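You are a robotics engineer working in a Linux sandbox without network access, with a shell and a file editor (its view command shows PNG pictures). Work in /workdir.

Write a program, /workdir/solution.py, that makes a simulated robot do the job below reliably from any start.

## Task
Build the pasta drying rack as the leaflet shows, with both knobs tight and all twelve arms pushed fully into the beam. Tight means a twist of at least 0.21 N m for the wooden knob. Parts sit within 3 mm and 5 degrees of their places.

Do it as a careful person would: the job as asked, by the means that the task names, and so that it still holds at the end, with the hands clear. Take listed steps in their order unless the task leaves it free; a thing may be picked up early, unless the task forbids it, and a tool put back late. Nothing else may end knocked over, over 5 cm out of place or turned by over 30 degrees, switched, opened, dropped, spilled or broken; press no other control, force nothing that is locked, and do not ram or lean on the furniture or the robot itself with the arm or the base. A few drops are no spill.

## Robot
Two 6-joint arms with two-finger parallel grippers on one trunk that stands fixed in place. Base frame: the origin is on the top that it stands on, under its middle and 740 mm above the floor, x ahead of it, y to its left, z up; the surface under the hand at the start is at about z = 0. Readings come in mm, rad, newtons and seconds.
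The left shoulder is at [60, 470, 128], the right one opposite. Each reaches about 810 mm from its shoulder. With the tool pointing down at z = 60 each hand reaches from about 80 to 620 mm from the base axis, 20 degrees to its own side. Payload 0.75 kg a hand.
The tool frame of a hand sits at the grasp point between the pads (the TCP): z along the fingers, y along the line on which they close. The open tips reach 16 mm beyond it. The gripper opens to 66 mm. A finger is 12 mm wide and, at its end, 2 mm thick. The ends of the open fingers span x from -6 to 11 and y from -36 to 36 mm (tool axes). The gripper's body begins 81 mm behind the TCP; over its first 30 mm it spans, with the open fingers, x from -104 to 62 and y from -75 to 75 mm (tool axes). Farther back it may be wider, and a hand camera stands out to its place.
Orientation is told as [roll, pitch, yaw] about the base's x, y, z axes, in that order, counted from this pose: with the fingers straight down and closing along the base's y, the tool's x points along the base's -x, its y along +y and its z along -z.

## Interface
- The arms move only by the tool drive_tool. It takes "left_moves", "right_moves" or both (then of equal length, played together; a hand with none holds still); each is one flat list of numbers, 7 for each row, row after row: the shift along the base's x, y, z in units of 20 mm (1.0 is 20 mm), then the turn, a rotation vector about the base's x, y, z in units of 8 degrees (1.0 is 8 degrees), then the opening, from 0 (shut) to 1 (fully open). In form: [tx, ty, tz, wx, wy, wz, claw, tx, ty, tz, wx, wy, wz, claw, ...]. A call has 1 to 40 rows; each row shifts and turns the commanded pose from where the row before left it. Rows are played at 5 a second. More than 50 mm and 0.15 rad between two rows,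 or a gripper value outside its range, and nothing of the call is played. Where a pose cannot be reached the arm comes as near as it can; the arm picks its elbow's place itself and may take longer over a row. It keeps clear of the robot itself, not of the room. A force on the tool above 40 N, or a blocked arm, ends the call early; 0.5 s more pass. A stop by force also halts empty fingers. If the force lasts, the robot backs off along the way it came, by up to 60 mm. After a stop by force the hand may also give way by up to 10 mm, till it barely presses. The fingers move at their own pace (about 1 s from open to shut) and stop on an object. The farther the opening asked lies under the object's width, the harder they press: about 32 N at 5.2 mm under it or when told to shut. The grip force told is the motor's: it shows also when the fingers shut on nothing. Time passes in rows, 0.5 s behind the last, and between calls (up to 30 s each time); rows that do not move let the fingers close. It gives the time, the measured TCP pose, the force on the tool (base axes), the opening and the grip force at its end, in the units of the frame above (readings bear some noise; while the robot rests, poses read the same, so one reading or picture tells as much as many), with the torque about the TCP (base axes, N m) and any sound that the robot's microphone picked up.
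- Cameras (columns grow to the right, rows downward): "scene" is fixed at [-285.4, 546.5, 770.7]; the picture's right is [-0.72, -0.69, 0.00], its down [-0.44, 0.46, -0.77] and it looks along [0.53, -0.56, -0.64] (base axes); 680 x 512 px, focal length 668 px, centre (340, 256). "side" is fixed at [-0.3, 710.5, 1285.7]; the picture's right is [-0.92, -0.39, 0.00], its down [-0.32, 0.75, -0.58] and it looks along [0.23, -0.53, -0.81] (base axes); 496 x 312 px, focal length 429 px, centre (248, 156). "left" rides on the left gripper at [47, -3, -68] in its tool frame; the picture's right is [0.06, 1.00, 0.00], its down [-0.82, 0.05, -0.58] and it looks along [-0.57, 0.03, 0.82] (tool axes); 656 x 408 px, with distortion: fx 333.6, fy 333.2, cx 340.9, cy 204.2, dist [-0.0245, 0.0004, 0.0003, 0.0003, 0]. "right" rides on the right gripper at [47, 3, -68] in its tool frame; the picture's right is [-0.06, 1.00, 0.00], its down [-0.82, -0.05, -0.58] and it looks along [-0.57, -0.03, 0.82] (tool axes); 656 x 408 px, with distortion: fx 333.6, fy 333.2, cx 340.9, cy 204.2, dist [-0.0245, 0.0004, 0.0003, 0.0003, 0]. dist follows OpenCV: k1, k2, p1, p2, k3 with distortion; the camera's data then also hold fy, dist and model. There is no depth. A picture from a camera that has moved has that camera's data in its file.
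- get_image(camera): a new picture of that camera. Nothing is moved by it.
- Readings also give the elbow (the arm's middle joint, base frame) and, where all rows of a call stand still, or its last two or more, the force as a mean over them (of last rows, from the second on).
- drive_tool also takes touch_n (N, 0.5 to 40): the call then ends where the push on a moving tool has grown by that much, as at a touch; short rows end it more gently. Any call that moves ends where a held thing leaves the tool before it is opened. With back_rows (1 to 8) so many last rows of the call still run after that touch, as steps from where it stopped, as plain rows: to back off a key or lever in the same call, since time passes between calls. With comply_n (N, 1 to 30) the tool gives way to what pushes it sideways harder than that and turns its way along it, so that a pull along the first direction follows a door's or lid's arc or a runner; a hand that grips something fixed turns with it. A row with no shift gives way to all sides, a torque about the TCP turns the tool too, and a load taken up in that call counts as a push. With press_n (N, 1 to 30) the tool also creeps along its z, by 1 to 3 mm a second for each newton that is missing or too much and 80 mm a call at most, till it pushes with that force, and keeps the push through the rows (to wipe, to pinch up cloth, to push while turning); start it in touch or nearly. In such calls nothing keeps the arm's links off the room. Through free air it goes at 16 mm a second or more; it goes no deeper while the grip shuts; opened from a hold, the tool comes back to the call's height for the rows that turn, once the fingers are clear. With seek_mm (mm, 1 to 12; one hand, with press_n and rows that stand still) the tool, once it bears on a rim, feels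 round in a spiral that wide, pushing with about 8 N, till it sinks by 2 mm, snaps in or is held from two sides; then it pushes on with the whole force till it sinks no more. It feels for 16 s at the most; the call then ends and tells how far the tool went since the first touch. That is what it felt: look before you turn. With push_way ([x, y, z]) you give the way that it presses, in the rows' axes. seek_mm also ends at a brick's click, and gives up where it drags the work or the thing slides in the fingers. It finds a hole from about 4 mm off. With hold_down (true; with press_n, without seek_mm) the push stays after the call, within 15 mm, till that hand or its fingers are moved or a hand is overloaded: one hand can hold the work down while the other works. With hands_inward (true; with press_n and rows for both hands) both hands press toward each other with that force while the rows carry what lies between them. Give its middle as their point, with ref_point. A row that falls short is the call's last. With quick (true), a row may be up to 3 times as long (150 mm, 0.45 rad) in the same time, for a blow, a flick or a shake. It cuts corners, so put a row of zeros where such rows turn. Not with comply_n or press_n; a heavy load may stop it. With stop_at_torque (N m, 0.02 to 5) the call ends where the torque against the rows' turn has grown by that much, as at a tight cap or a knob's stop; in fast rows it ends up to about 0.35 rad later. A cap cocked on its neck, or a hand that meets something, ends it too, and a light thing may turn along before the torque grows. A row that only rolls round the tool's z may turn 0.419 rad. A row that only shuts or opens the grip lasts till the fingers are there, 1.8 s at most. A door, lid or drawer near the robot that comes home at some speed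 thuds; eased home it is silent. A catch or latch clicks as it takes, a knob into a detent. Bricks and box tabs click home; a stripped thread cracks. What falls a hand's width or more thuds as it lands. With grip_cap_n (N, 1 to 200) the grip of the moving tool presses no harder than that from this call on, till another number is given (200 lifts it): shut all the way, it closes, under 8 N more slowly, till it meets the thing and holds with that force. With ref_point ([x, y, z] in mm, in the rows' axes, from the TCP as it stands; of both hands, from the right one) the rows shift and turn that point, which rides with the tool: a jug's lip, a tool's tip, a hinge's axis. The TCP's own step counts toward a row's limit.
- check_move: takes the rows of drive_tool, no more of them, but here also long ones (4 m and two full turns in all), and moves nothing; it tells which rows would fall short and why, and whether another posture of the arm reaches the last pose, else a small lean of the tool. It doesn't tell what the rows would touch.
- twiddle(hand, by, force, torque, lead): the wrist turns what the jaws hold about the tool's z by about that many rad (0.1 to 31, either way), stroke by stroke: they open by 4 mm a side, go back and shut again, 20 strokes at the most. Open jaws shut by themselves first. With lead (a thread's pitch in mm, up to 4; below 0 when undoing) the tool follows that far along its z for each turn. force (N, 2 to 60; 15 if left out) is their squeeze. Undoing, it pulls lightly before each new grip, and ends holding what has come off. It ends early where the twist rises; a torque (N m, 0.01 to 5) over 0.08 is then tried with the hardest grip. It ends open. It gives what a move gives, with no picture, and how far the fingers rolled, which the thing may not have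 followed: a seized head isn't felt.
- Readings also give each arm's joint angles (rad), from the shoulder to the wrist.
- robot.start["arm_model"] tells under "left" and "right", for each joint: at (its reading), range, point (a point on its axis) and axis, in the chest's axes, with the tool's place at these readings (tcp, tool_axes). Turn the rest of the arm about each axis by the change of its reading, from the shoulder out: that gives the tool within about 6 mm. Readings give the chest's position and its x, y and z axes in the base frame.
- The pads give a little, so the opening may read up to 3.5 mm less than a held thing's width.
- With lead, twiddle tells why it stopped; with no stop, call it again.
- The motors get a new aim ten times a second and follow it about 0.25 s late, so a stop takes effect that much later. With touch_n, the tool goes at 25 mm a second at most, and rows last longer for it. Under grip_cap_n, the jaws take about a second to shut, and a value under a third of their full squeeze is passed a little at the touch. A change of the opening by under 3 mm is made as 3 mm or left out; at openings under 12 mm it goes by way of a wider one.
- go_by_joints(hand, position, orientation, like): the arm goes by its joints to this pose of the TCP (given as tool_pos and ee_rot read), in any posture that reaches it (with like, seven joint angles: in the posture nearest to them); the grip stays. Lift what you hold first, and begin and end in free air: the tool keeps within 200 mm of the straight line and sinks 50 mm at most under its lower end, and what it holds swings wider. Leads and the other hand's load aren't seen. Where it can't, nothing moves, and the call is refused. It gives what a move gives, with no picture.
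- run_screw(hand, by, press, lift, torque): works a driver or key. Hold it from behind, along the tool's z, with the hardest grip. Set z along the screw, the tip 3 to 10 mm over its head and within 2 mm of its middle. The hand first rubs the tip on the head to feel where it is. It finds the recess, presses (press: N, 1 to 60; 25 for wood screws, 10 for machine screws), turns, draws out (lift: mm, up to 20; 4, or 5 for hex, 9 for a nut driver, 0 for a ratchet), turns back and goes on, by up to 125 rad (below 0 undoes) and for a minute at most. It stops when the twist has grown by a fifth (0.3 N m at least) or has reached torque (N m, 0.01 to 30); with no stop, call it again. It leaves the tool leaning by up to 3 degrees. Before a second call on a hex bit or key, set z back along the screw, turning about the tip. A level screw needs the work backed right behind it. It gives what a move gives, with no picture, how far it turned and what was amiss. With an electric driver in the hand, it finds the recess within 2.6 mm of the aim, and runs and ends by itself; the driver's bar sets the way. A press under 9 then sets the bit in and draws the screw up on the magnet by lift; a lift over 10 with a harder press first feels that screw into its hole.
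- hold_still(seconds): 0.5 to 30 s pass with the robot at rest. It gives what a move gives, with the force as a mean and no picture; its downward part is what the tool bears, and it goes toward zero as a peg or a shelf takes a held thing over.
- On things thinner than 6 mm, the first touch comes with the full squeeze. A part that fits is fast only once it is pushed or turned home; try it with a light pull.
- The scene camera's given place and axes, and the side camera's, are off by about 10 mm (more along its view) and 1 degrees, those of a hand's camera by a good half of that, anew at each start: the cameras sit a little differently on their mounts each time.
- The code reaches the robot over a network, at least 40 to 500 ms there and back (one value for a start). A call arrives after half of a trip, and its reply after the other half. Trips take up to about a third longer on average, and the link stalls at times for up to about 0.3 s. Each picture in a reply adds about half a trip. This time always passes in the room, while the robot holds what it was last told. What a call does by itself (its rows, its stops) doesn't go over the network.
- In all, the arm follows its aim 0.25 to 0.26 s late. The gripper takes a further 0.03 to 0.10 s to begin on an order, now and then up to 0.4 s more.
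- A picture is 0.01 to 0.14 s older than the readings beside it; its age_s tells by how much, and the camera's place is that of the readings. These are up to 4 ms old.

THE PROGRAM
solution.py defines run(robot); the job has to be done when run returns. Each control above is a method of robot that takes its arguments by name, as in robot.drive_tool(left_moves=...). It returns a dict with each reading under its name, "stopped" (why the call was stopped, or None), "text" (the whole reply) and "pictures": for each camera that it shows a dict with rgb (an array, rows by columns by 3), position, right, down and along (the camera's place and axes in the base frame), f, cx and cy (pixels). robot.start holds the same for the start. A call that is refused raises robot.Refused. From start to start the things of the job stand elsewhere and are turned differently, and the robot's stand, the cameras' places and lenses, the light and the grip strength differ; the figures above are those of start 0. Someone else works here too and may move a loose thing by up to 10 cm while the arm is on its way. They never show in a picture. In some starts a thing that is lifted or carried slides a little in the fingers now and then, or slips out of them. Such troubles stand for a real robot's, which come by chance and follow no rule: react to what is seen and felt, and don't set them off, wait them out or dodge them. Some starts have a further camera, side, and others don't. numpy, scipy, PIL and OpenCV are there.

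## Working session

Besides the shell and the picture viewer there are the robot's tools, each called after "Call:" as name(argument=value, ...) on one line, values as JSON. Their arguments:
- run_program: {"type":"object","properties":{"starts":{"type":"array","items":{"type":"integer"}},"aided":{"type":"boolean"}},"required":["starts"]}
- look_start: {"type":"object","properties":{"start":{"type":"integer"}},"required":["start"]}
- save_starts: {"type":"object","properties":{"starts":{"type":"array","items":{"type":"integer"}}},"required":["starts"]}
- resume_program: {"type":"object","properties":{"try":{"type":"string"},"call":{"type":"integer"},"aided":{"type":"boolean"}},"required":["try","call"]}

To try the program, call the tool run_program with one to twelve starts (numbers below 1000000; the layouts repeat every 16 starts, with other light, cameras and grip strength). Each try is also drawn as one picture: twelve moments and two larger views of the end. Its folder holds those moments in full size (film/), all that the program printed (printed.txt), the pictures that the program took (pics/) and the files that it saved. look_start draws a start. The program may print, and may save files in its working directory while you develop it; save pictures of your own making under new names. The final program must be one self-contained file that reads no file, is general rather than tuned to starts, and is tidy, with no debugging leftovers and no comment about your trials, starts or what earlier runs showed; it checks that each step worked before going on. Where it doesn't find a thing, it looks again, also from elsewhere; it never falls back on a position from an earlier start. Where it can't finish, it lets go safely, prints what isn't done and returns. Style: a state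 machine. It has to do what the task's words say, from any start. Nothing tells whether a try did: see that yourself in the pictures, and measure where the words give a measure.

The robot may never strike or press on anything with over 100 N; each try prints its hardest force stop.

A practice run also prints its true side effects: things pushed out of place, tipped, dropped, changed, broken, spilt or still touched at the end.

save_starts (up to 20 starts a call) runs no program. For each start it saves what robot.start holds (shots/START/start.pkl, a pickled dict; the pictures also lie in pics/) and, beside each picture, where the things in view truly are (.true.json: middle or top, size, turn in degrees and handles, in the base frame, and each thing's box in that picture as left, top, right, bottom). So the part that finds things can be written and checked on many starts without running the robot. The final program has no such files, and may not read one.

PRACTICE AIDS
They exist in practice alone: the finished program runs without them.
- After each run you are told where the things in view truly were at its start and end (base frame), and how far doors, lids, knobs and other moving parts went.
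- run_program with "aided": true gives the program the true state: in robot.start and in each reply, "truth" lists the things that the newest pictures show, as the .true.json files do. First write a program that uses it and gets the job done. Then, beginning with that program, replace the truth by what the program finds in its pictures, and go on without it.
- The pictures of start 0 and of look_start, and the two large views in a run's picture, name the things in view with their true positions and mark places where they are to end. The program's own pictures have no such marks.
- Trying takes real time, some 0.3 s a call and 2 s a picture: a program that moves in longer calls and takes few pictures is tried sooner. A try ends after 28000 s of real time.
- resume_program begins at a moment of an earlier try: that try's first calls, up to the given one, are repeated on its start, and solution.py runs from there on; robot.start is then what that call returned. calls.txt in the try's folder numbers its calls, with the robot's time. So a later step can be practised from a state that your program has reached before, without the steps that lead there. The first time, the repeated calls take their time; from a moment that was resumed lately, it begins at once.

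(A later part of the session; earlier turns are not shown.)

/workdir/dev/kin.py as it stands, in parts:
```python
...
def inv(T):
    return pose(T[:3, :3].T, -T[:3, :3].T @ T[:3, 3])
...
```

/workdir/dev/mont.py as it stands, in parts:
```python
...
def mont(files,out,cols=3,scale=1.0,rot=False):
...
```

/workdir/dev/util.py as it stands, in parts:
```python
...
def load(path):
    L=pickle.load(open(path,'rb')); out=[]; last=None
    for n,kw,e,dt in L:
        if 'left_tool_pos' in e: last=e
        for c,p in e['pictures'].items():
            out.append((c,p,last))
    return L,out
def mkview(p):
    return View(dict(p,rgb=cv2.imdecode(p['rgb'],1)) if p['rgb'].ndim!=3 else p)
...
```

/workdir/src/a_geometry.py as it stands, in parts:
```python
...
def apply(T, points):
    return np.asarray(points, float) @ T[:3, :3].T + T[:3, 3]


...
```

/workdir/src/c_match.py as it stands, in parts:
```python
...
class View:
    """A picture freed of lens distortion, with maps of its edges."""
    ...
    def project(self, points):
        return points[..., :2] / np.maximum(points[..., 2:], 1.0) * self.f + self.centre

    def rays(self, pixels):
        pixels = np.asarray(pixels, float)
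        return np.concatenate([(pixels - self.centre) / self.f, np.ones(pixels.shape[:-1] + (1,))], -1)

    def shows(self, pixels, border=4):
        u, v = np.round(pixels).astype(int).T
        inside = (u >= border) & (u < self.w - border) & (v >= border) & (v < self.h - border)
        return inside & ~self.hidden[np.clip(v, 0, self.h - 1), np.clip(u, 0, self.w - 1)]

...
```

```bash
cd /workdir; cat src/c_match.py dev/kin.py dev/util.py dev/mont.py dev/e3.py
```

```text
from b_shapes import *  # dev


# ---------------------------------------------------------------- fitting shapes to pictures

class View:
    """A picture freed of lens distortion, with maps of its edges."""

    BINS = 8

    def __init__(self, picture):
        self.f = float(picture['f'])
        self.centre = np.array([picture['cx'], picture['cy']], float) - 0.5
        rgb = np.ascontiguousarray(picture['rgb'], dtype=np.uint8)
        self.h, self.w = rgb.shape[:2]
        if picture.get('dist') is not None:
            ideal = np.array([[self.f, 0, self.centre[0]], [0, self.f, self.centre[1]], [0, 0, 1]])
            real = ideal.copy()
            real[1, 1] = picture.get('fy', self.f)
            maps = cv2.initUndistortRectifyMap(real, np.array(picture['dist'], float), None, ideal,
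                                               (self.w, self.h), cv2.CV_32FC1)
            rgb = cv2.remap(rgb, *maps, cv2.INTER_CUBIC, borderMode=cv2.BORDER_REPLICATE)
        self.rgb = rgb
        self.given = pose(Rotation.from_matrix(
            np.array([picture['right'], picture['down'], picture['along']], float).T).as_matrix(), picture['position'])
        self.smooth = cv2.GaussianBlur(rgb.astype(np.float32), (0, 0), 0.7)
        self.floor = 0.2 * float(np.percentile(self.smooth[::4, ::4], 80)) + 2
        self.hidden = np.zeros((self.h, self.w), bool)
        self.maps = {}

    def project(self, points):
        return points[..., :2] / np.maximum(points[..., 2:], 1.0) * self.f + self.centre

    def rays(self, pixels):
        pixels = np.asarray(pixels, float)
        return np.concatenate([(pixels - self.centre) / self.f, np.ones(pixels.shape[:-1] + (1,))], -1)

    def shows(self, pixels, border=4):
        u, v = np.round(pixels).astype(int).T
        inside = (u >= border) & (u < self.w - border) & (v >= border) & (v < self.h - border)
        return inside & ~self.hidden[np.clip(v, 0, self.h - 1), np.clip(u, 0, self.w - 1)]

    def colours(self, pixels):
        flat = pixels.reshape(len(pixels), -1, 2).astype(np.float32)
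        found = cv2.remap(self.smooth, flat, None, cv2.INTER_CUBIC, borderMode=cv2.BORDER_REPLICATE)
        return found.reshape(pixels.shape[:-1] + (3,))

    def edge_map(self, reach):
        """For each edge direction, how strong an edge lies within about `reach` pixels."""
        if not self.maps:
            tone = np.log(cv2.GaussianBlur(self.smooth, (0, 0), 0.8) + self.floor)
            gx, gy = (cv2.Sobel(tone, cv2.CV_32F, *d, scale=1 / 8) for d in ((1, 0), (0, 1)))
            xx, yy, xy = (gx * gx).mean(2), (gy * gy).mean(2), (gx * gy).mean(2)
            power = np.hypot(xx - yy, 2 * xy) + 1e-12
            strength = power / (power + 0.02 ** 2) * np.sqrt(power / cv2.dilate(power, np.ones((3, 3))))
            strength[self.hidden] = 0
            cos2, sin2 = (xx - yy) / power, 2 * xy / power
            self.maps[0] = [(strength * np.maximum(cos2 * np.cos(a) + sin2 * np.sin(a), 0) ** 4).astype(np.float32)
                            for a in np.arange(self.BINS) * 2 * np.pi / self.BINS]
        if reach not in self.maps:
            kernel = np.ones((reach // 2 * 2 + 1,) * 2)
            stack = np.array([cv2.GaussianBlur(cv2.dilate(m, kernel), (0, 0), 0.5 * reach) for m in self.maps[0]])
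            stack[:, self.hidden] = stack[:, [0, -1], :] = stack[:, :, [0, -1]] = 0.3
            self.maps[reach] = stack
        return self.maps[reach]

    def edges_near(self, pixels, normals, polarity, reach):
        """Offsets along the normals, and strengths, of the edges that cross them."""
        offsets = np.arange(-reach - 1, reach + 1.01, 0.5)
        tangents = normals[:, ::-1] * [1, -1]
        grid = (pixels[:, None, None] + offsets[None, :, None, None] * normals[:, None, None]
                + np.array([-1.4, 0, 1.4])[None, None, :, None] * tangents[:, None, None])
        profile = self.colours(grid).mean(2)
        slope = profile[:, 2:] - profile[:, :-2]
        size = np.sqrt((slope ** 2).mean(2))
        size[slope.sum(2) * polarity[:, None] > 0] = 0
        before, here, after = size[:, :-2], size[:, 1:-1], size[:, 2:]
        place = offsets[2:-2] + 0.25 * (after - before) / np.maximum(2 * here - before - after, 1e-6)
        contrast = ((slope[:, 1:-1] / (profile[:, 2:-2] + self.floor)) ** 2).mean(2)
        peak = (here > before) & (here >= after)
        return np.where(peak, place, 99.0), peak * contrast / (contrast + 0.025 ** 2)


def blocked(shape, eye, points, slack=0.6):
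    """Whether the shape's solids stand between the eye and each point (all in the shape's axes)."""
    rays = points - eye
    rays[np.abs(rays) < 1e-9] = 1e-9
    out = np.zeros(len(points), bool)
    for low, high in shape.boxes:
        t0, t1 = (low + slack - eye) / rays, (high - slack - eye) / rays
        enter, leave = np.minimum(t0, t1).max(1), np.maximum(t0, t1).min(1)
        out |= (enter < leave) & (enter < 1) & (leave > 0)
    for a, b, radius in shape.rods:
        axis = unit(b - a)
        along, start = rays @ axis + 1e-9, (eye - a) @ axis
        across, offset = rays - along[:, None] * axis, eye - a - start * axis
        qa, qb = (across ** 2).sum(1) + 1e-9, across @ offset
        root = np.sqrt(np.maximum(qb ** 2 - qa * (offset @ offset - (radius - slack) ** 2), 0))
        t0, t1 = (slack - start) / along, (norm(b - a) - slack - start) / along
        enter = np.maximum((-qb - root) / qa, np.minimum(t0, t1))
        leave = np.minimum((-qb + root) / qa, np.maximum(t0, t1))
        out |= (enter < leave) & (enter < 1) & (leave > 0)
    return out


def outline_points(shape, eye, f, spacing=4.0):
    """Points on the edges that face the eye: places, tangents, dark sides and edge numbers."""
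    groups = []

    def straight(a, b, dark):
        ra, rb = norm(a - eye), norm(b - eye)
        count = min(int(norm((a - eye) / ra - (b - eye) / rb) * f / spacing), 70)
        if count >= 1:
            t = (np.arange(count) + 1) / (count + 1)
            t = t * ra / (t * ra + (1 - t) * rb)
            groups.append((a + t[:, None] * (b - a), np.tile(unit(b - a), (count, 1)), np.tile(dark, (count, 1))))

    for a, b, n1, n2, dark in shape.lines:
        if max(n1 @ (eye - a), n2 @ (eye - a)) >= 0:
            straight(a, b, dark)
    for a, b, radius in shape.rods:
        axis = unit(b - a)
        toward = eye - a - ((eye - a) @ axis) * axis
        lean = radius / max(norm(toward), 1e-6)
        if lean < 1:
            for s in (-1, 1):
                out = radius * (lean * unit(toward) + s * np.sqrt(1 - lean ** 2) * skew(axis) @ unit(toward))
                straight(a + out, b + out, np.zeros(3))
    for centre, axis, radius, hole in shape.rings:
        facing = axis @ unit(eye - centre)
        if hole and facing < 0.2:
            continue
        count = int(np.clip(2 * np.pi * radius * f / norm(eye - centre) / 3, 8, 48))
        angle = np.arange(count) * 2 * np.pi / count
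        u = unit(skew(axis) @ [0.6, 0.5, 0.62])
        out = np.outer(np.cos(angle), u) + np.outer(np.sin(angle), skew(axis) @ u)
        if facing <= 0:
            out = out[out @ (eye - centre) > radius]
        groups.append((centre + radius * out, out @ skew(axis).T, -out * hole))
    if not groups:
        return np.zeros((0, 3)), np.zeros((0, 3)), np.zeros((0, 3)), np.zeros(0, int)
    points, tangents, dark = (np.concatenate(part) for part in zip(*groups))
    return points, tangents, dark, np.repeat(np.arange(len(groups)), [len(g[0]) for g in groups])


class Outline:
    """The visible edge points of a shape at pose T in a camera's axes, and how they move with T."""

    def __init__(self, view, shape, T, others=()):
        eye = inv(T)[:3, 3]
        points, tangents, dark, edge = outline_points(shape, eye, view.f)
        seen = apply(T, points)
        keep = (seen[:, 2] > 25) & view.shows(view.project(seen)) & ~blocked(shape, eye, points)
        for other, back in others:
            keep[keep] = ~blocked(other, back[:3, 3], apply(back, seen[keep]), -0.5)
        self.points, self.edge, seen = points[keep], edge[keep], seen[keep]
        self.count = len(seen)
        self.pixels = view.project(seen)
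        lens = np.zeros((self.count, 2, 3))
        lens[:, 0, 0] = lens[:, 1, 1] = view.f / seen[:, 2]
        lens[:, :, 2] = -view.f * seen[:, :2] / seen[:, 2:] ** 2
        lens = lens @ T[:3, :3]
        self.motion = np.concatenate([lens, np.cross(self.points[:, None], lens)], 2)
        along = np.einsum('nij,nj->ni', lens, tangents[keep])
        self.normals = along[:, ::-1] * [-1, 1] / np.maximum(norm(along, axis=1, keepdims=True), 1e-9)
        self.polarity = np.sign(np.einsum('ni,nij,nj->n', self.normals, lens, dark[keep]))
        self.jacobian = np.einsum('ni,nij->nj', self.normals, self.motion)


class Fit:
    """A fitted pose T, with the measurement `rows @ xi = values` about it."""

    def __init__(self, T, rows=None, values=None, count=0, support=0.0, score=-np.inf):
        self.T, self.rows, self.values = T, rows, values
        self.count, self.support, self.score = count, support, score


def root(covariance):
    values, vectors = np.linalg.eigh(covariance)
    return vectors * np.sqrt(np.maximum(values, 1e-14))


def search(view, shape, T, covariance, others, rng, keep=3):
    """The best distinct poses of an annealed random search within the covariance."""
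    outline = Outline(view, shape, T, others)
    if outline.count < 8:
        return []
    pick = rng.permutation(outline.count)[:220]
    scale = root(covariance)
    motion = (outline.motion[pick] @ scale).reshape(-1, 6)
    _, sizes, axes = np.linalg.svd(motion / np.sqrt(len(pick)), full_matrices=False)
    if sizes[0] < 1.0:
        return []
    scale, motion = scale @ axes.T, (motion @ axes.T).astype(np.float32)
    normals = outline.normals[pick]
    bins = np.round(np.arctan2(normals[:, 1], normals[:, 0]) / np.pi * View.BINS).astype(int) % View.BINS
    origin = (outline.pixels[pick] + 0.5).astype(np.float32)
    tries = rng.normal(size=(3000 if sizes[0] > 8 else 800, 6)) * np.where(sizes > 1, 1.3, 0.5)
    for reach in [r for r in (12, 6, 6, 3, 3, 1, 1) if r <= max(sizes[0], 3)]:
        pixels = (origin + (tries.astype(np.float32) @ motion.T).reshape(len(tries), -1, 2)).astype(np.int32)
        votes = view.edge_map(reach)[bins, np.clip(pixels[..., 1], 0, view.h - 1),
                                     np.clip(pixels[..., 0], 0, view.w - 1)].mean(1)
        ranked = tries[np.argsort(0.004 * (tries ** 2).sum(1) - votes)[:300]]
        best = []
        while len(ranked) and len(best) < 10:
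            best.append(ranked[0])
            ranked = ranked[norm((ranked - ranked[0]) * sizes, axis=1) > max(reach, 3)]
        jitter = rng.normal(size=(len(best), 70, 6)) * np.minimum(0.5 * reach / sizes, 0.5)
        jitter[:, 0] = 0
        tries = (np.array(best)[:, None] + jitter).reshape(-1, 6)
    return [T @ step(scale @ z) for z in best[:keep]]


def refine(view, shape, start, expected, covariance, others):
    """Draws the shape's edges onto the picture's, from a pose within a few pixels."""
    T, pull = start, np.linalg.inv(covariance)
    for reach, widths in ((7, (3.0, 2.2, 1.6)), (4, (1.5, 1.1, 0.9)), (3, (0.8, 0.7, 0.7))):
        outline = Outline(view, shape, T, others)
        if outline.count < 8:
            return Fit(T)
        places, strengths = view.edges_near(outline.pixels, outline.normals, outline.polarity, reach)
        J, xi, prior = outline.jacobian, np.zeros(6), between(T, expected)
        for width in widths:
            votes = strengths ** 2 * np.exp(-0.5 * ((places - (J @ xi)[:, None]) / width) ** 2)
            total = votes.sum(1)
            aim, trust = (votes * places).sum(1) / (total + 1e-12), total / (total + 0.1)
            shared = np.bincount(outline.edge, trust)[outline.edge]
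            weight = trust / (0.45 ** 2 + 0.22 ** 2 * shared)
            xi = np.linalg.solve(J.T @ (weight[:, None] * J) + pull, J.T @ (weight * aim) + pull @ prior)
        T = T @ step(xi)
    hit = (strengths * np.exp(-0.5 * (places - (J @ xi)[:, None]) ** 2)).max(1)
    support = float(np.minimum(hit / 0.5, 1).mean())
    off = between(expected, T)
    fit = Fit(T, np.sqrt(weight)[:, None] * J, np.sqrt(weight) * (aim - J @ xi), outline.count, support,
              (support + hit.mean() - 0.6) * outline.count / (outline.count + 25) - 0.006 * off @ pull @ off)
    fit.outline, fit.residual, fit.trust, fit.hit = outline, aim - J @ xi, trust, hit  # dev
    return fit


def match(view, shape, expected, covariance, others=()):
    """The pose of a shape in a camera's axes that suits both the picture and the expectation."""
    starts = search(view, shape, expected, covariance, others, np.random.default_rng(0))
    fits = [refine(view, shape, start, expected, covariance, others) for start in starts + [expected]]
    return max(fits, key=lambda fit: fit.score)
import numpy as np
from scipy.spatial.transform import Rotation as Rot

def rx(a):
    c, s = np.cos(a), np.sin(a); return np.array([[1, 0, 0], [0, c, -s], [0, s, c]])
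def ry(a):
    c, s = np.cos(a), np.sin(a); return np.array([[c, 0, s], [0, 1, 0], [-s, 0, c]])
def rz(a):
    c, s = np.cos(a), np.sin(a); return np.array([[c, -s, 0], [s, c, 0], [0, 0, 1]])
def pose(R=None, p=(0, 0, 0)):
    T = np.eye(4)
    if R is not None: T[:3, :3] = R
    T[:3, 3] = p
    return T
def inv(T):
    return pose(T[:3, :3].T, -T[:3, :3].T @ T[:3, 3])
def rvec(R): return Rot.from_matrix(R).as_rotvec()
def rmat(v): return Rot.from_rotvec(v).as_matrix()
DOWN = np.diag([-1., 1, -1])
SH = {'left': np.array([60, 470, 128.]), 'right': np.array([60, -470, 128.])}
SG = {'left': np.array([-1, 1, 1, -1, 1, -1.]), 'right': np.ones(6)}
def joints(r, h):
    return np.array(r[h + '_joint angles'])[[0, 1, 3, 4, 5, 6]] * SG[h]
def read_pose(r, h):
    return pose(Rot.from_euler('xyz', r[h + '_ee_rot']).as_matrix() @ DOWN, r[h + '_tool_pos'])
def fk(h, q):
    R = rz(q[0]) @ ry(q[1]); p = SH[h] + R @ [59.55, 0, 300]
    R = R @ ry(q[2] - np.pi / 2); p = p + R @ [300, 0, 0]
    R = R @ rx(q[3]) @ ry(q[4]) @ rx(q[5])
    return pose(R @ ry(np.pi / 2), p + R @ [199.7, 0, 0])
def ik(h, T):
    w = T[:3, 3] - 199.7 * T[:3, 2] - SH[h]
    q0 = np.arctan2(w[1], w[0]); r = np.hypot(w[0], w[1]); d = np.hypot(r, w[2])
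    a, b = np.hypot(59.55, 300), 300.; off = np.arctan2(59.55, 300)
    c = (d * d - a * a - b * b) / (2 * a * b)
    if abs(c) > 1: return []
    e = np.arccos(c)
    q1 = np.arctan2(r, w[2]) - np.arctan2(b * np.sin(e), a + b * np.cos(e)) - off
    q2 = e + off
    M = (rz(q0) @ ry(q1 + q2 - np.pi / 2)).T @ T[:3, :3] @ ry(-np.pi / 2)
    out = []
    for s in (1, -1):
        q4 = s * np.arccos(np.clip(M[0, 0], -1, 1))
        q3 = np.arctan2(s * M[1, 0], -s * M[2, 0]); q5 = np.arctan2(s * M[0, 1], s * M[0, 2])
        out.append(np.array([q0, q1, q2, q3, q4, q5]))
    return out
LO = np.array([-3.054, -1.815, .035, -3.054, -1.832, -3.054]); HI = np.array([3.054, 1.2217, 3.106, 3.054, 2.199, 3.054])
import sys, pickle, time
sys.path.insert(0,'/workdir/src')
from c_match import *
import kin
from mont import mont
np.set_printoptions(precision=2,suppress=True,linewidth=170)
def load(path):
    L=pickle.load(open(path,'rb')); out=[]; last=None
    for n,kw,e,dt in L:
        if 'left_tool_pos' in e: last=e
        for c,p in e['pictures'].items():
            out.append((c,p,last))
    return L,out
def mkview(p):
    return View(dict(p,rgb=cv2.imdecode(p['rgb'],1)) if p['rgb'].ndim!=3 else p)
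def truth_poses(tr):
    out=[]
    for t in tr:
        k={'rack base':'base','cross foot':'foot','rack post':'post','rack beam':'beam','drying arm':'arm'}[t['name']]
        y=t['yaw']+(90 if k in('base','post','beam') else 0)
        T=pose(rz(y*DEG),t['centre'])
        if k=='post': T=T@shift(-(STUD-TENON)/2)
        out.append((k,T))
    return out
def draw(view,items,scale=1,base=None):
    im=cv2.resize(view.rgb,None,fx=scale,fy=scale,interpolation=cv2.INTER_CUBIC) if base is None else base
    for px,col in items:
        for i,(u,v) in enumerate(px):
            c=col[i] if isinstance(col,list) else col
            cv2.circle(im,(int(round((u+.5)*scale-.5)),int(round((v+.5)*scale-.5))),0 if scale<2 else 1,c,-1)
    return im
def fitpts(view,f):
    return (view.project(apply(f.T,f.outline.points)),[(0,255,0) if h>.3 else (255,0,0) for h in f.hit])
import sys,glob
from PIL import Image, ImageDraw
def mont(files,out,cols=3,scale=1.0,rot=False):
    ims=[Image.open(f).convert('RGB') if isinstance(f,str) else Image.fromarray(f) for f in files]
    if rot: ims=[i.rotate(180) for i in ims]
    ims=[i.resize((int(i.width*scale),int(i.height*scale)),Image.LANCZOS) for i in ims]
    w=max(i.width for i in ims);h=max(i.height for i in ims)
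    W=Image.new('RGB',(w*min(cols,len(ims)),h*((len(ims)+cols-1)//cols)))
    for k,i in enumerate(ims):
        if isinstance(files[k],str): ImageDraw.Draw(i).text((3,3),files[k].split('/')[-1],fill=(255,255,0))
        W.paste(i,((k%cols)*w,(k//cols)*h))
    W.save(out)
if __name__=='__main__':
    mont(sys.argv[4:],sys.argv[1],int(sys.argv[2]),abs(float(sys.argv[3])),float(sys.argv[3])<0)
import pickle, time, cv2
class Rec:
    def __init__(s, robot):
        s.robot = robot; s.log = []; s.last = robot.start
        s.add('start', {}, robot.start, 0)
    def add(s, n, kw, r, dt):
        e = {k: v for k, v in r.items() if k != 'pictures'}
        e['pictures'] = {c: dict(p, rgb=cv2.imencode('.png', p['rgb'])[1]) for c, p in r.get('pictures', {}).items()}
        s.log.append((n, kw, e, dt))
    def call(s, n, **kw):
        t = time.time()
        r = getattr(s.robot, n)(**kw)
        s.add(n, kw, r, time.time() - t)
        if 'left_tool_pos' in r: s.last = r
        return r
    def save(s):
        pickle.dump(s.log, open('log.pkl', 'wb'))

def run(robot):
    R = Rec(robot)
    cq = {h: ik(h, read_pose(robot.start, h))[0] for h in SH}
    out = []
    def go(h, q, n=None, tag=''):
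        n = n or int(np.abs(q - cq[h]).max() / .05) + 1
        Ts = [fk(h, cq[h] + (q - cq[h]) * i / n) for i in range(n + 1)]
        rows = np.array([np.r_[(b[:3, 3] - a[:3, 3]) / 20, np.degrees(rvec(b[:3, :3] @ a[:3, :3].T)) / 8, 1] for a, b in zip(Ts, Ts[1:])])
        r = R.call('drive_tool', **{h + '_moves': rows.ravel().tolist()})
        assert not r['stopped']
        cq[h] = q; out.append((h, tag, q, read_pose(r, h), joints(r, h), r[h + '_ft_force'], r[h + '_torque'], r['clock']))
    rng = np.random.default_rng(0)
    try:
        for h, T in (('right', pose(DOWN, [400, -150, 90])), ('right', pose(DOWN, [300, -250, 260])), ('left', pose(rx(-.6) @ rz(-1.57) @ DOWN, [300, 20, 245]))):
            q0 = ik(h, T)[0]
            go(h, q0, tag='far'); go(h, q0, tag='wait'); go(h, q0, 10, tag='wait')
            for j in range(6):
                for d in (.5, 1, 1.5, 2, 1.7, 1.4, 1.1, .8, .4, 0):
                    go(h, q0 + np.radians(d) * np.eye(6)[j], tag='j%d' % j)
            for k in range(25):
                go(h, ik(h, pose(None, rng.normal(0, 4, 3)) @ T)[0], tag='rand')
    finally:
        pickle.dump(out, open('out.pkl', 'wb'))
```

View /workdir/start0/pics/000_scene.png

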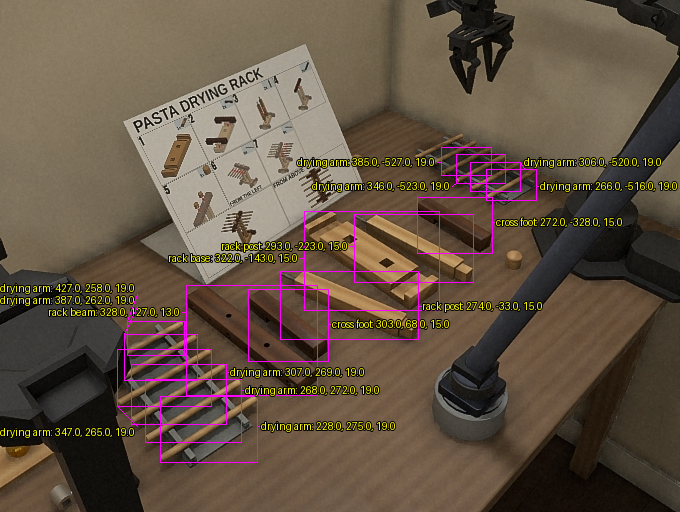

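```bash
cd /workdir; ls tmp runs/002_start0 runs/002_start0/pics | head -100; python3 dev/mont.py tmp/m.png 3 0.8 shots/{1,2,3,4,5,6}/pics/000_scene.png; cat shots/0/pics/000_scene.true.json | head -60
```

```text
runs/002_start0:
calls.txt
film
film.png
log.pkl
pics
printed.txt
solution.py

runs/002_start0/pics:
000_left.json
000_left.png
000_right.json
000_right.png
000_scene.json
000_scene.png
000_side.json
000_side.png
030_right.json
030_right.png
033_right.json
033_right.png
035_right.json
035_right.png
037_right.json
037_right.png
040_right.json
040_right.png
042_right.json
042_right.png
044_right.json
044_right.png
047_right.json
047_right.png
049_right.json
049_right.png
051_right.json
051_right.png
054_right.json
054_right.png
056_right.json
056_right.png
058_scene.json
058_scene.png

tmp:
a.png
armdata.pkl
armpose.pkl
b.png
m0.png
m1.png
{"time_s": 0.0, "things": [{"name": "rack base", "centre": [322.0, -143.0, 15.0], "size": [70.0, 270.0, 30.0], "yaw": 87.0, "tilt": 0, "foot_top_z": [0.0, 30.0], "box": [304, 211, 439, 310]}, {"name": "cross foot", "centre": [303.0, 68.0, 15.0], "size": [160.0, 30.0, 30.0], "yaw": -2.0, "tilt": 0, "foot_top_z": [0.0, 30.0], "box": [248, 289, 328, 361]}, {"name": "rack post", "centre": [274.0, -33.0, 15.0], "size": [30.0, 30.0, 262.0], "yaw": -79.0, "tilt": 90, "foot_top_z": [0.0, 30.0], "box": [280, 271, 418, 339]}, {"name": "cross foot", "centre": [272.0, -328.0, 15.0], "size": [160.0, 30.0, 30.0], "yaw": -5.0, "tilt": 0, "foot_top_z": [0.0, 30.0], "box": [417, 197, 492, 253]}, {"name": "rack post", "centre": [293.0, -223.0, 15.0], "size": [30.0, 30.0, 262.0], "yaw": -88.0, "tilt": 90, "foot_top_z": [0.0, 30.0], "box": [354, 214, 473, 282]}, {"name": "rack beam", "centre": [328.0, 127.0, 13.0], "size": [40.0, 270.0, 26.0], "yaw":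 -90.0, "tilt": 0, "foot_top_z": [0.0, 26.0], "box": [186, 285, 317, 395]}, {"name": "drying arm", "centre": [228.0, 275.0, 19.0], "size": [150.0, 10.0, 10.0], "yaw": -95.0, "tilt": 0, "foot_top_z": [14.0, 24.0], "box": [160, 396, 257, 462]}, {"name": "drying arm", "centre": [268.0, 272.0, 19.0], "size": [150.0, 10.0, 10.0], "yaw": -95.0, "tilt": 0, "foot_top_z": [14.0, 24.0], "box": [145, 379, 241, 442]}, {"name": "drying arm", "centre": [307.0, 269.0, 19.0], "size": [150.0, 10.0, 10.0], "yaw": -95.0, "tilt": 0, "foot_top_z": [14.0, 24.0], "box": [131, 364, 226, 424]}, {"name": "drying arm", "centre": [347.0, 265.0, 19.0], "size": [150.0, 10.0, 10.0], "yaw": -95.0, "tilt": 0, "foot_top_z": [14.0, 24.0], "box": [117, 349, 211, 406]}, {"name": "drying arm", "centre": [387.0, 262.0, 19.0], "size": [150.0, 10.0, 10.0], "yaw": -95.0, "tilt": 0, "foot_top_z": [14.0, 24.0], "box": [124, 334, 197, 380]}, {"name": "drying arm", "centre": [427.0, 258.0, 19.0], "size": [150.0, 10.0, 10.0], "yaw": -95.0, "tilt": 0, "foot_top_z": [14.0, 24.0], "box": [127, 321, 184, 355]}, {"name": "drying arm", "centre": [266.0, -516.0, 19.0], "size": [150.0, 10.0, 10.0], "yaw": -96.0, "tilt": 0, "foot_top_z": [14.0, 24.0], "box": [486, 169, 536, 200]}, {"name": "drying arm", "centre": [306.0, -520.0, 19.0], "size": [150.0, 10.0, 10.0], "yaw": -96.0, "tilt": 0, "foot_top_z": [14.0, 24.0], "box": [470, 162, 520, 191]}, {"name": "drying arm", "centre": [346.0, -523.0, 19.0], "size": [150.0, 10.0, 10.0], "yaw": -96.0, "tilt": 0, "foot_top_z": [14.0, 24.0], "box": [456, 154, 505, 183]}, {"name": "drying arm", "centre": [385.0, -527.0, 19.0], "size": [150.0, 10.0, 10.0], "yaw": -96.0, "tilt": 0, "foot_top_z": [14.0, 24.0], "box": [441, 147, 491, 175]}]}
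```

View /workdir/tmp/m.png

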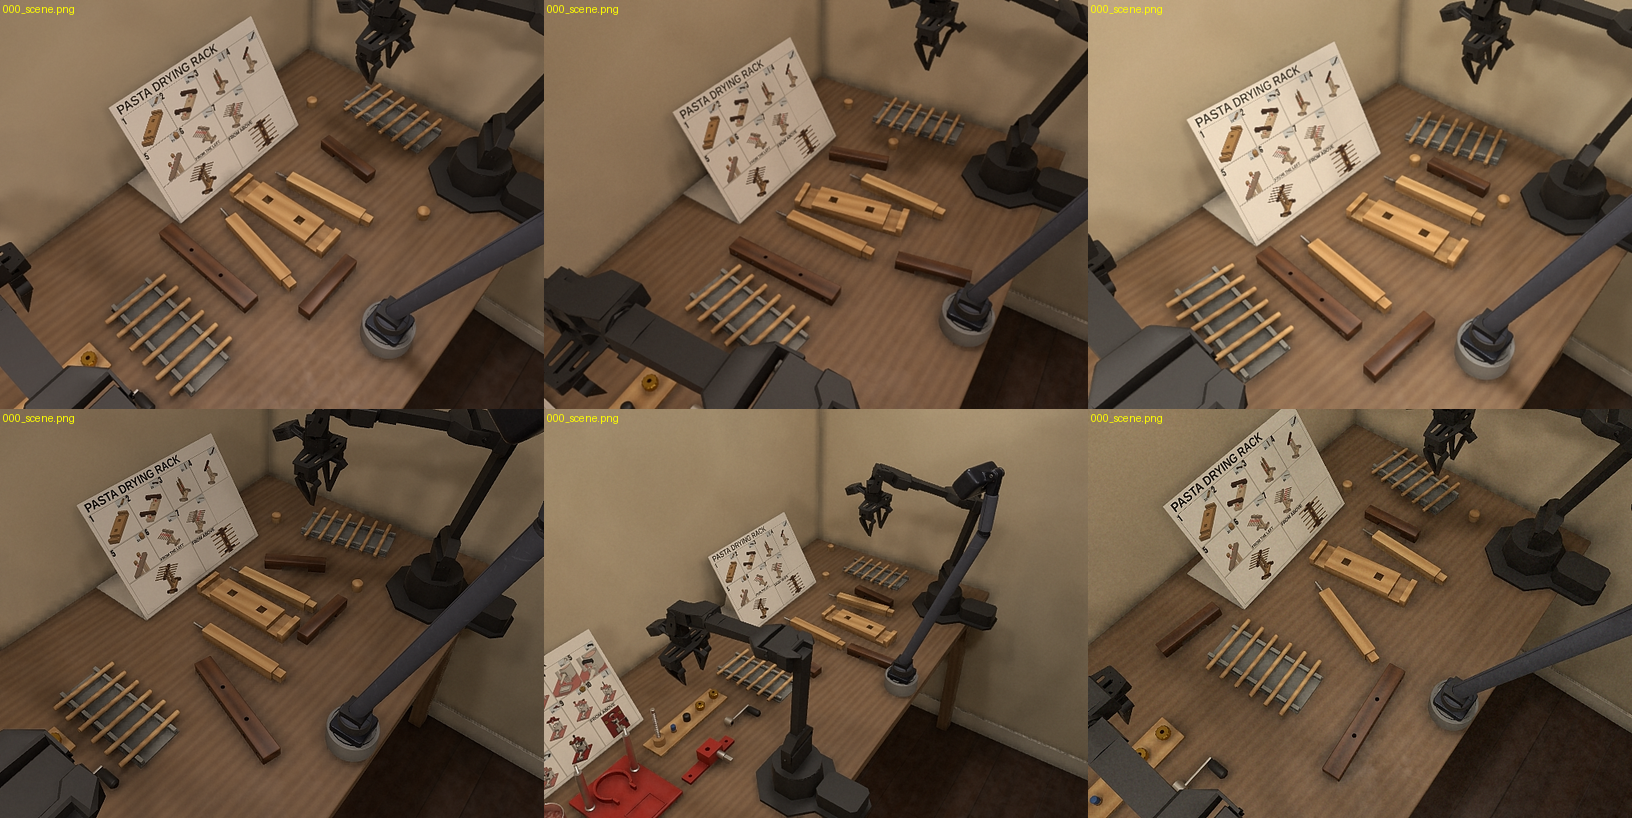

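```bash
cd /workdir; python3 dev/mont.py tmp/m.png 3 0.8 runs/002_start0/pics/0{30,33,37,44,51,56}_right.png; cat runs/002_start0/calls.txt | head -8 | cut -c1-300; python3 - <<'E'
import json
for s in range(16):
    th={}
    for c in ('scene','left','right','side'):
        try: t=json.load(open(f'/workdir/shots/{s}/pics/000_{c}.true.json'))['things']
        except: continue
        for x in t: th[(x['name'],tuple(x['centre']))]=x
    o=[]
    arms=[]
    for (n,c),x in sorted(th.items()):
        if 'arm' in n: arms.append(c); continue
        y=x['yaw']+(0 if 'foot' in n else 90); y=(y+90)%180-90
        o.append('%s(%d,%d,%d)'%(n.split()[1],c[0],c[1],y))
    L=[a for a in arms if a[1]>0];R=[a for a in arms if a[1]<0]
    print(s,' '.join(o),'L',min(L)[:2] if L else '',max(L)[:2] if L else '','R',min(R)[:2],max(R)[:2])
E
```

```text
1 0.8 s drive_tool
2 1.5 s drive_tool
3 2.5 s drive_tool
4 3.2 s drive_tool
5 4.2 s drive_tool
6 4.9 s drive_tool
7 5.9 s drive_tool
8 6.9 s drive_tool
0 foot(272,-328,-5) foot(303,68,-2) base(322,-143,-3) beam(328,127,0) post(274,-33,11) post(293,-223,2) L (228.0, 275.0) (427.0, 258.0) R (266.0, -516.0) (385.0, -527.0)
1 foot(145,-4,-90) foot(326,-317,-8) base(335,-86,1) beam(371,123,-2) post(301,-182,5) post(326,20,-11) L (221.0, 281.0) (420.0, 272.0) R (228.0, -506.0) (347.0, -517.0)
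2 foot(104,-86,11) foot(420,-339,14) base(344,-158,10) beam(382,80,-1) post(276,-260,-3) post(365,-57,0) L (280.0, 230.0) (477.0, 196.0) R (252.0, -587.0) (372.0, -580.0)
3 foot(117,91,86) foot(298,-363,3) base(288,-143,7) beam(333,116,-3) post(303,-261,6) post(314,33,-5) L (297.0, 268.0) (496.0, 246.0) R (294.0, -519.0) (409.0, -486.0)
4 foot(216,-222,88) foot(389,-346,32) base(386,-146,-1) beam(221,88,-18) post(316,-27,0) post(382,-234,3) L (299.0, 244.0) (499.0, 244.0) R (254.0, -571.0) (371.0, -544.0)
5 foot(137,-57,2) foot(296,-375,-7) base(253,-182,-3) beam(371,89,-6) post(315,-305,5) post(366,-66,-5) L (287.0, 218.0) (487.0, 214.0) R (274.0, -533.0) (394.0, -536.0)
6 foot(398,-340,3) foot(583,211,84) base(363,-162,8) beam(128,134,-84) post(314,-27,-19) post(317,-272,-3) L (282.0, 164.0) (481.0, 184.0) R (345.0, -502.0) (464.0, -520.0)
7 foot(132,234,57) foot(222,-358,-2) base(299,-157,-17) beam(624,205,85) post(340,-268,3) post(379,-47,2) L (257.0, 189.0) (457.0, 180.0) R (231.0, -476.0) (343.0, -519.0)
8 foot(381,-386,-22) foot(399,-144,71) base(202,-143,-8) beam(287,67,7) post(315,-271,1) post(329,-2,0) L (169.0, 235.0) (368.0, 252.0) R (202.0, -530.0) (322.0, -538.0)
9 foot(291,-345,-3) foot(346,25,-4) base(375,-184,5) beam(149,96,-74) post(341,-280,5) post(362,-63,6) L (312.0, 236.0) (512.0, 253.0) R (284.0, -479.0) (390.0, -537.0)
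10 foot(149,-191,79) foot(333,-446,8) base(388,-146,7) beam(263,27,-7) post(376,-314,3) post(379,-52,0) L (362.0, 179.0) (553.0, 237.0) R (196.0, -568.0) (316.0, -576.0)
11 foot(378,-393,-2) foot(404,1,5) base(385,-155,-9) beam(374,71,-5) post(346,-297,-4) post(402,-58,1) L (356.0, 202.0) (550.0, 249.0) R (225.0, -559.0) (340.0, -523.0)
12 foot(229,72,23) foot(271,-369,4) base(303,-198,17) beam(110,93,88) post(341,-39,2) post(379,-308,0) L (337.0, 228.0) (533.0, 192.0) R (413.0, -527.0) (531.0, -544.0)
13 foot(297,-1,-6) foot(353,-252,-7) base(363,-169,3) beam(122,-64,84) post(327,-332,-10) post(373,-64,-2) L (291.0, 161.0) (484.0, 215.0) R (289.0, -607.0) (409.0, -599.0)
14 foot(282,63,-5) foot(331,-337,-3) base(316,-107,10) beam(301,151,0) post(367,-6,-1) post(379,-258,0) L (262.0, 286.0) (462.0, 278.0) R (253.0, -504.0) (371.0, -524.0)
15 foot(118,-298,-45) foot(358,1,-1) base(368,-148,-5) beam(188,91,86) post(381,-309,-11) post(383,-58,5) L (361.0, 142.0) (537.0, 236.0) R (229.0, -513.0) (345.0, -483.0)
```

View /workdir/tmp/m.png

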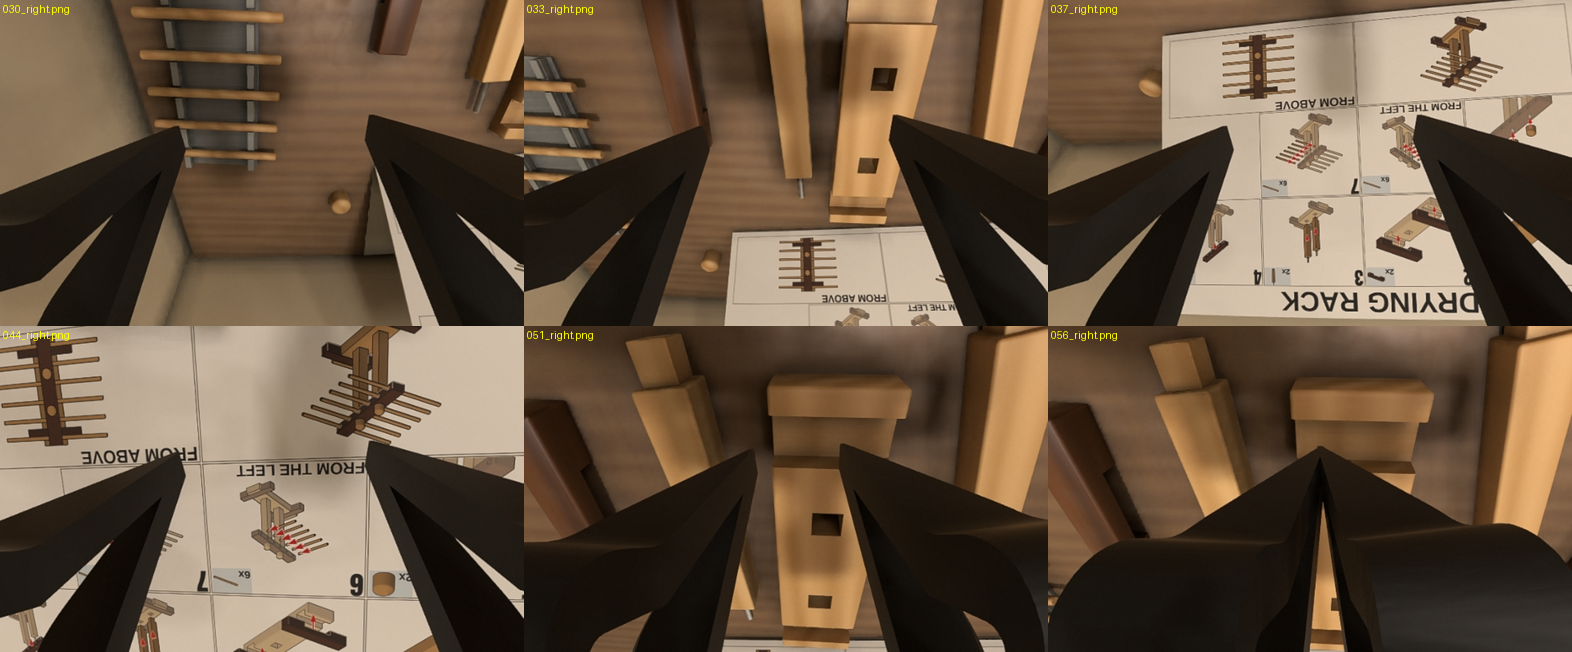

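```bash
cd /workdir; cat > dev/t10.py <<'E'
from util import *
ims=[]
for s in range(16):
    st=pickle.load(open(f'/workdir/shots/{s}/start.pkl','rb'))
    v=View(st['pictures']['scene'])
    X,Y=np.meshgrid(np.arange(900,-150,-4.),np.arange(700,-850,-4.),indexing='ij')
    px=v.project(apply(inv(v.given),np.stack([X,Y,0*X],-1))).astype(np.float32)
    im=cv2.remap(v.rgb,px,None,cv2.INTER_LINEAR)
    for x in (0,600,700): im[int((900-x)/4),::3]=(0,255,255)
    for y in (0,-600,-700,330): im[::3,int((700-y)/4)]=(0,255,255)
    ims.append(im)
    if s==5:
        for p in ((446,340),(560,160),(567,85),(540,85),(522,75)):
            d=v.given[:3,:3]@v.rays(p); o=v.given[:3,3]; print(p,o-d*o[1]/d[1])
    print(s,v.given[:3,3],v.f,v.rgb.shape,list(st['pictures']))
mont(ims,'/workdir/tmp/m.png',4)
E
cd dev; python3 t10.py
```

```text
0 [-285.4  546.5  770.7] 668.1 (512, 680, 3) ['scene', 'right', 'left', 'side']
1 [-137.2  459.4  970. ] 646.5 (512, 680, 3) ['scene', 'right', 'left', 'side']
2 [-37.3 610.  867.6] 627.8 (512, 680, 3) ['scene', 'right', 'left', 'side']
3 [-177.9  518.4  857.2] 661.5 (512, 680, 3) ['scene', 'right', 'left', 'side']
4 [-194.5  486.4  871.5] 623.0 (512, 680, 3) ['scene', 'right', 'left', 'side']
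(446, 340) [ 7.06  0.   38.32]
(560, 160) [-179.15    0.    583.71]
(567, 85) [-165.22    0.    729.65]
(540, 85) [-117.      0.    719.55]
(522, 75) [-80.8   0.  731.2]
5 [-469.2 1238.5 1201.4] 703.4 (512, 680, 3) ['scene', 'right', 'left', 'side']
6 [ -66.4  428.  1016.1] 604.5 (512, 680, 3) ['scene', 'right', 'left', 'side']
7 [-246.5  602.   759.2] 611.2 (512, 680, 3) ['scene', 'right', 'left', 'side']
8 [-229.2  494.5  923.3] 609.5 (512, 680, 3) ['scene', 'right', 'left', 'side']
9 [-265.8  591.1 1232.6] 703.4 (512, 680, 3) ['scene', 'right', 'left', 'side']
10 [-396.6 1189.3 1248.7] 703.4 (512, 680, 3) ['scene', 'right', 'left', 'side']
11 [-221.   511.8  842.4] 593.6 (512, 680, 3) ['scene', 'right', 'left', 'side']
12 [-329.6  566.1  729.3] 666.1 (512, 680, 3) ['scene', 'right', 'left', 'side']
13 [-200.2  584.3  800. ] 612.4 (512, 680, 3) ['scene', 'right', 'left', 'side']
14 [-80.3 494.3 976.1] 644.5 (512, 680, 3) ['scene', 'right', 'left', 'side']
15 [-131.4  340.9  993. ] 558.4 (512, 680, 3) ['scene', 'right', 'left', 'side']
```

View /workdir/tmp/m.png

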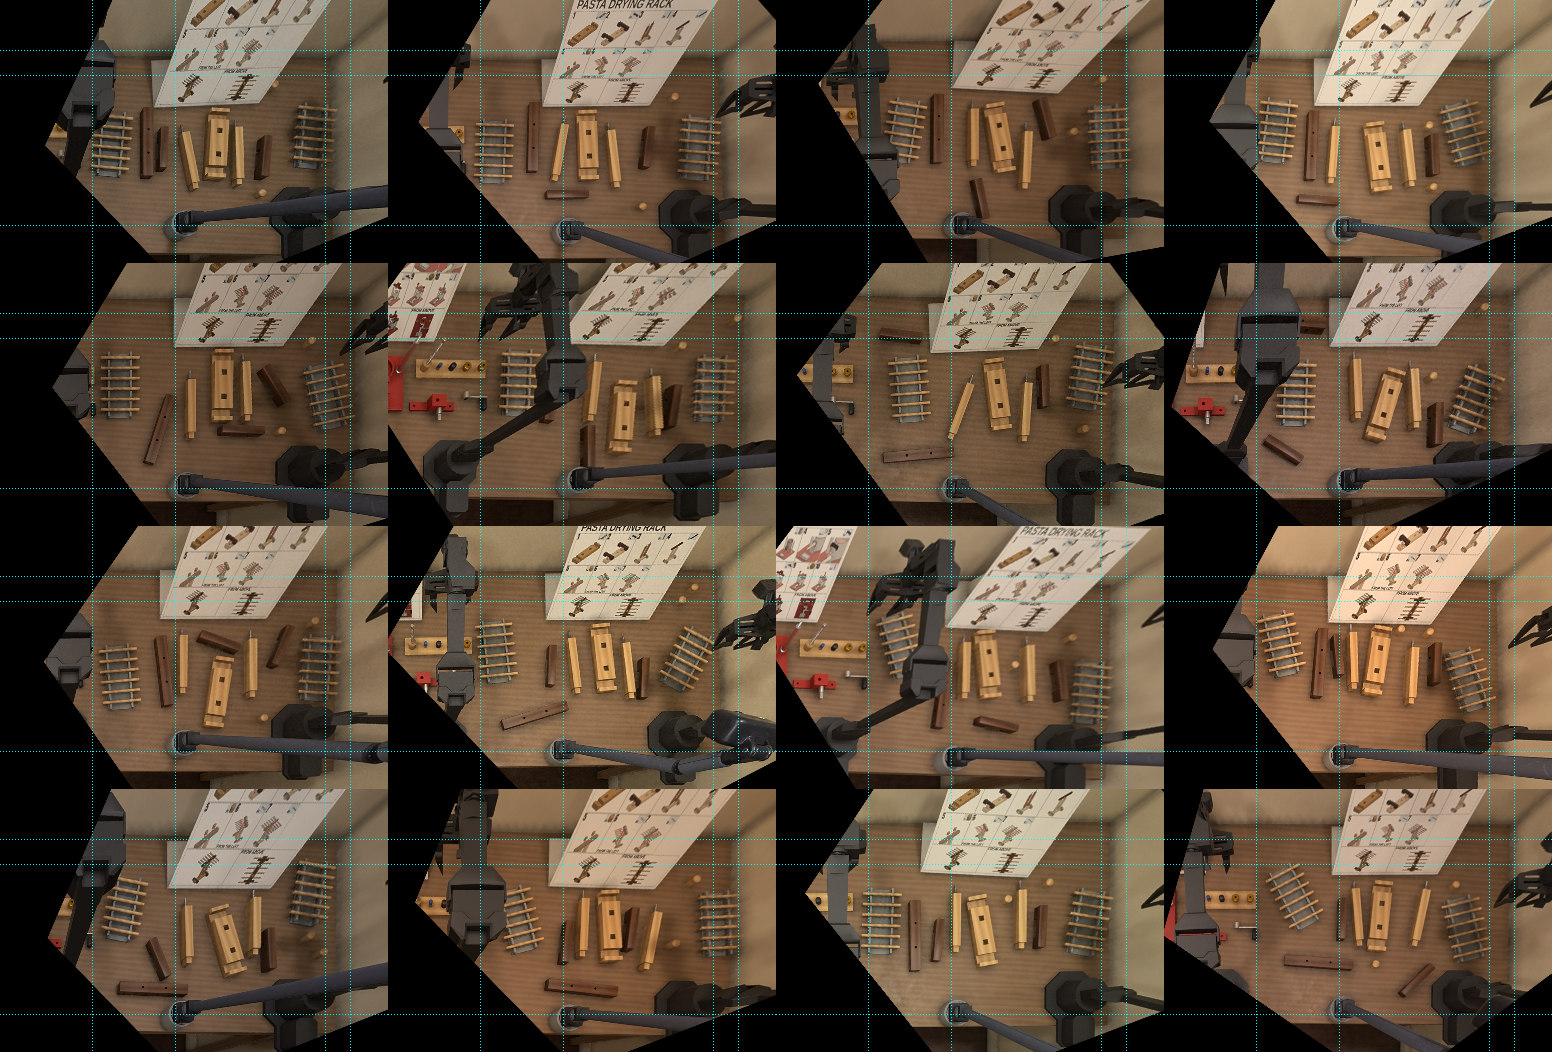

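```bash
cd /workdir; cat > dev/t11.py <<'E'
from util import *
ims=[]
def feats(v,T):
    X,Y=np.meshgrid(np.arange(60,560,6.),np.arange(-560,300,6.),indexing='ij')
    pc=apply(inv(T),np.stack([X,Y,0*X],-1).reshape(-1,3)); px=v.project(pc); ok=v.shows(px)&(pc[:,2]>30)
    lg=np.log(v.smooth+4)
    u,w=np.round(px[ok]).astype(int).T
    c=lg[w,u]; c=c[c[:,0]-c[:,2]>.25]
    ref=np.median(c,0)
    d=lg-ref
    return np.dstack([d.mean(2),d[...,0]-d[...,1],d[...,1]-d[...,2]]),ref
def show(v,T):
    F,ref=feats(v,T); print(np.exp(ref)-4)
    g=lambda a:np.repeat(np.clip(a,0,255).astype(np.uint8)[...,None],3,2)
    ims.extend([v.rgb,g(128+F[...,0]*150),g(128+F[...,1]*500),g(128+F[...,2]*400)])
for s in (2,10):
    st=pickle.load(open(f'/workdir/shots/{s}/start.pkl','rb'))
    v=View(st['pictures']['scene']); show(v,v.given)
for s,k in ((6,3),(12,40)):
    L,P=load(f'/workdir/runs/003_start{s}/log.pkl'); P=[p for p in P if p[0] in('left','right')]
    v=mkview(P[k+6][1]); show(v,v.given)
mont(ims,'/workdir/tmp/m.png',4,.6)
E
cd dev; python3 t11.py
```

```text
[101.67  72.52  49.9 ]
[115.07  85.29  60.51]
[68.48 49.63 33.51]
[82.43 59.33 45.02]
```

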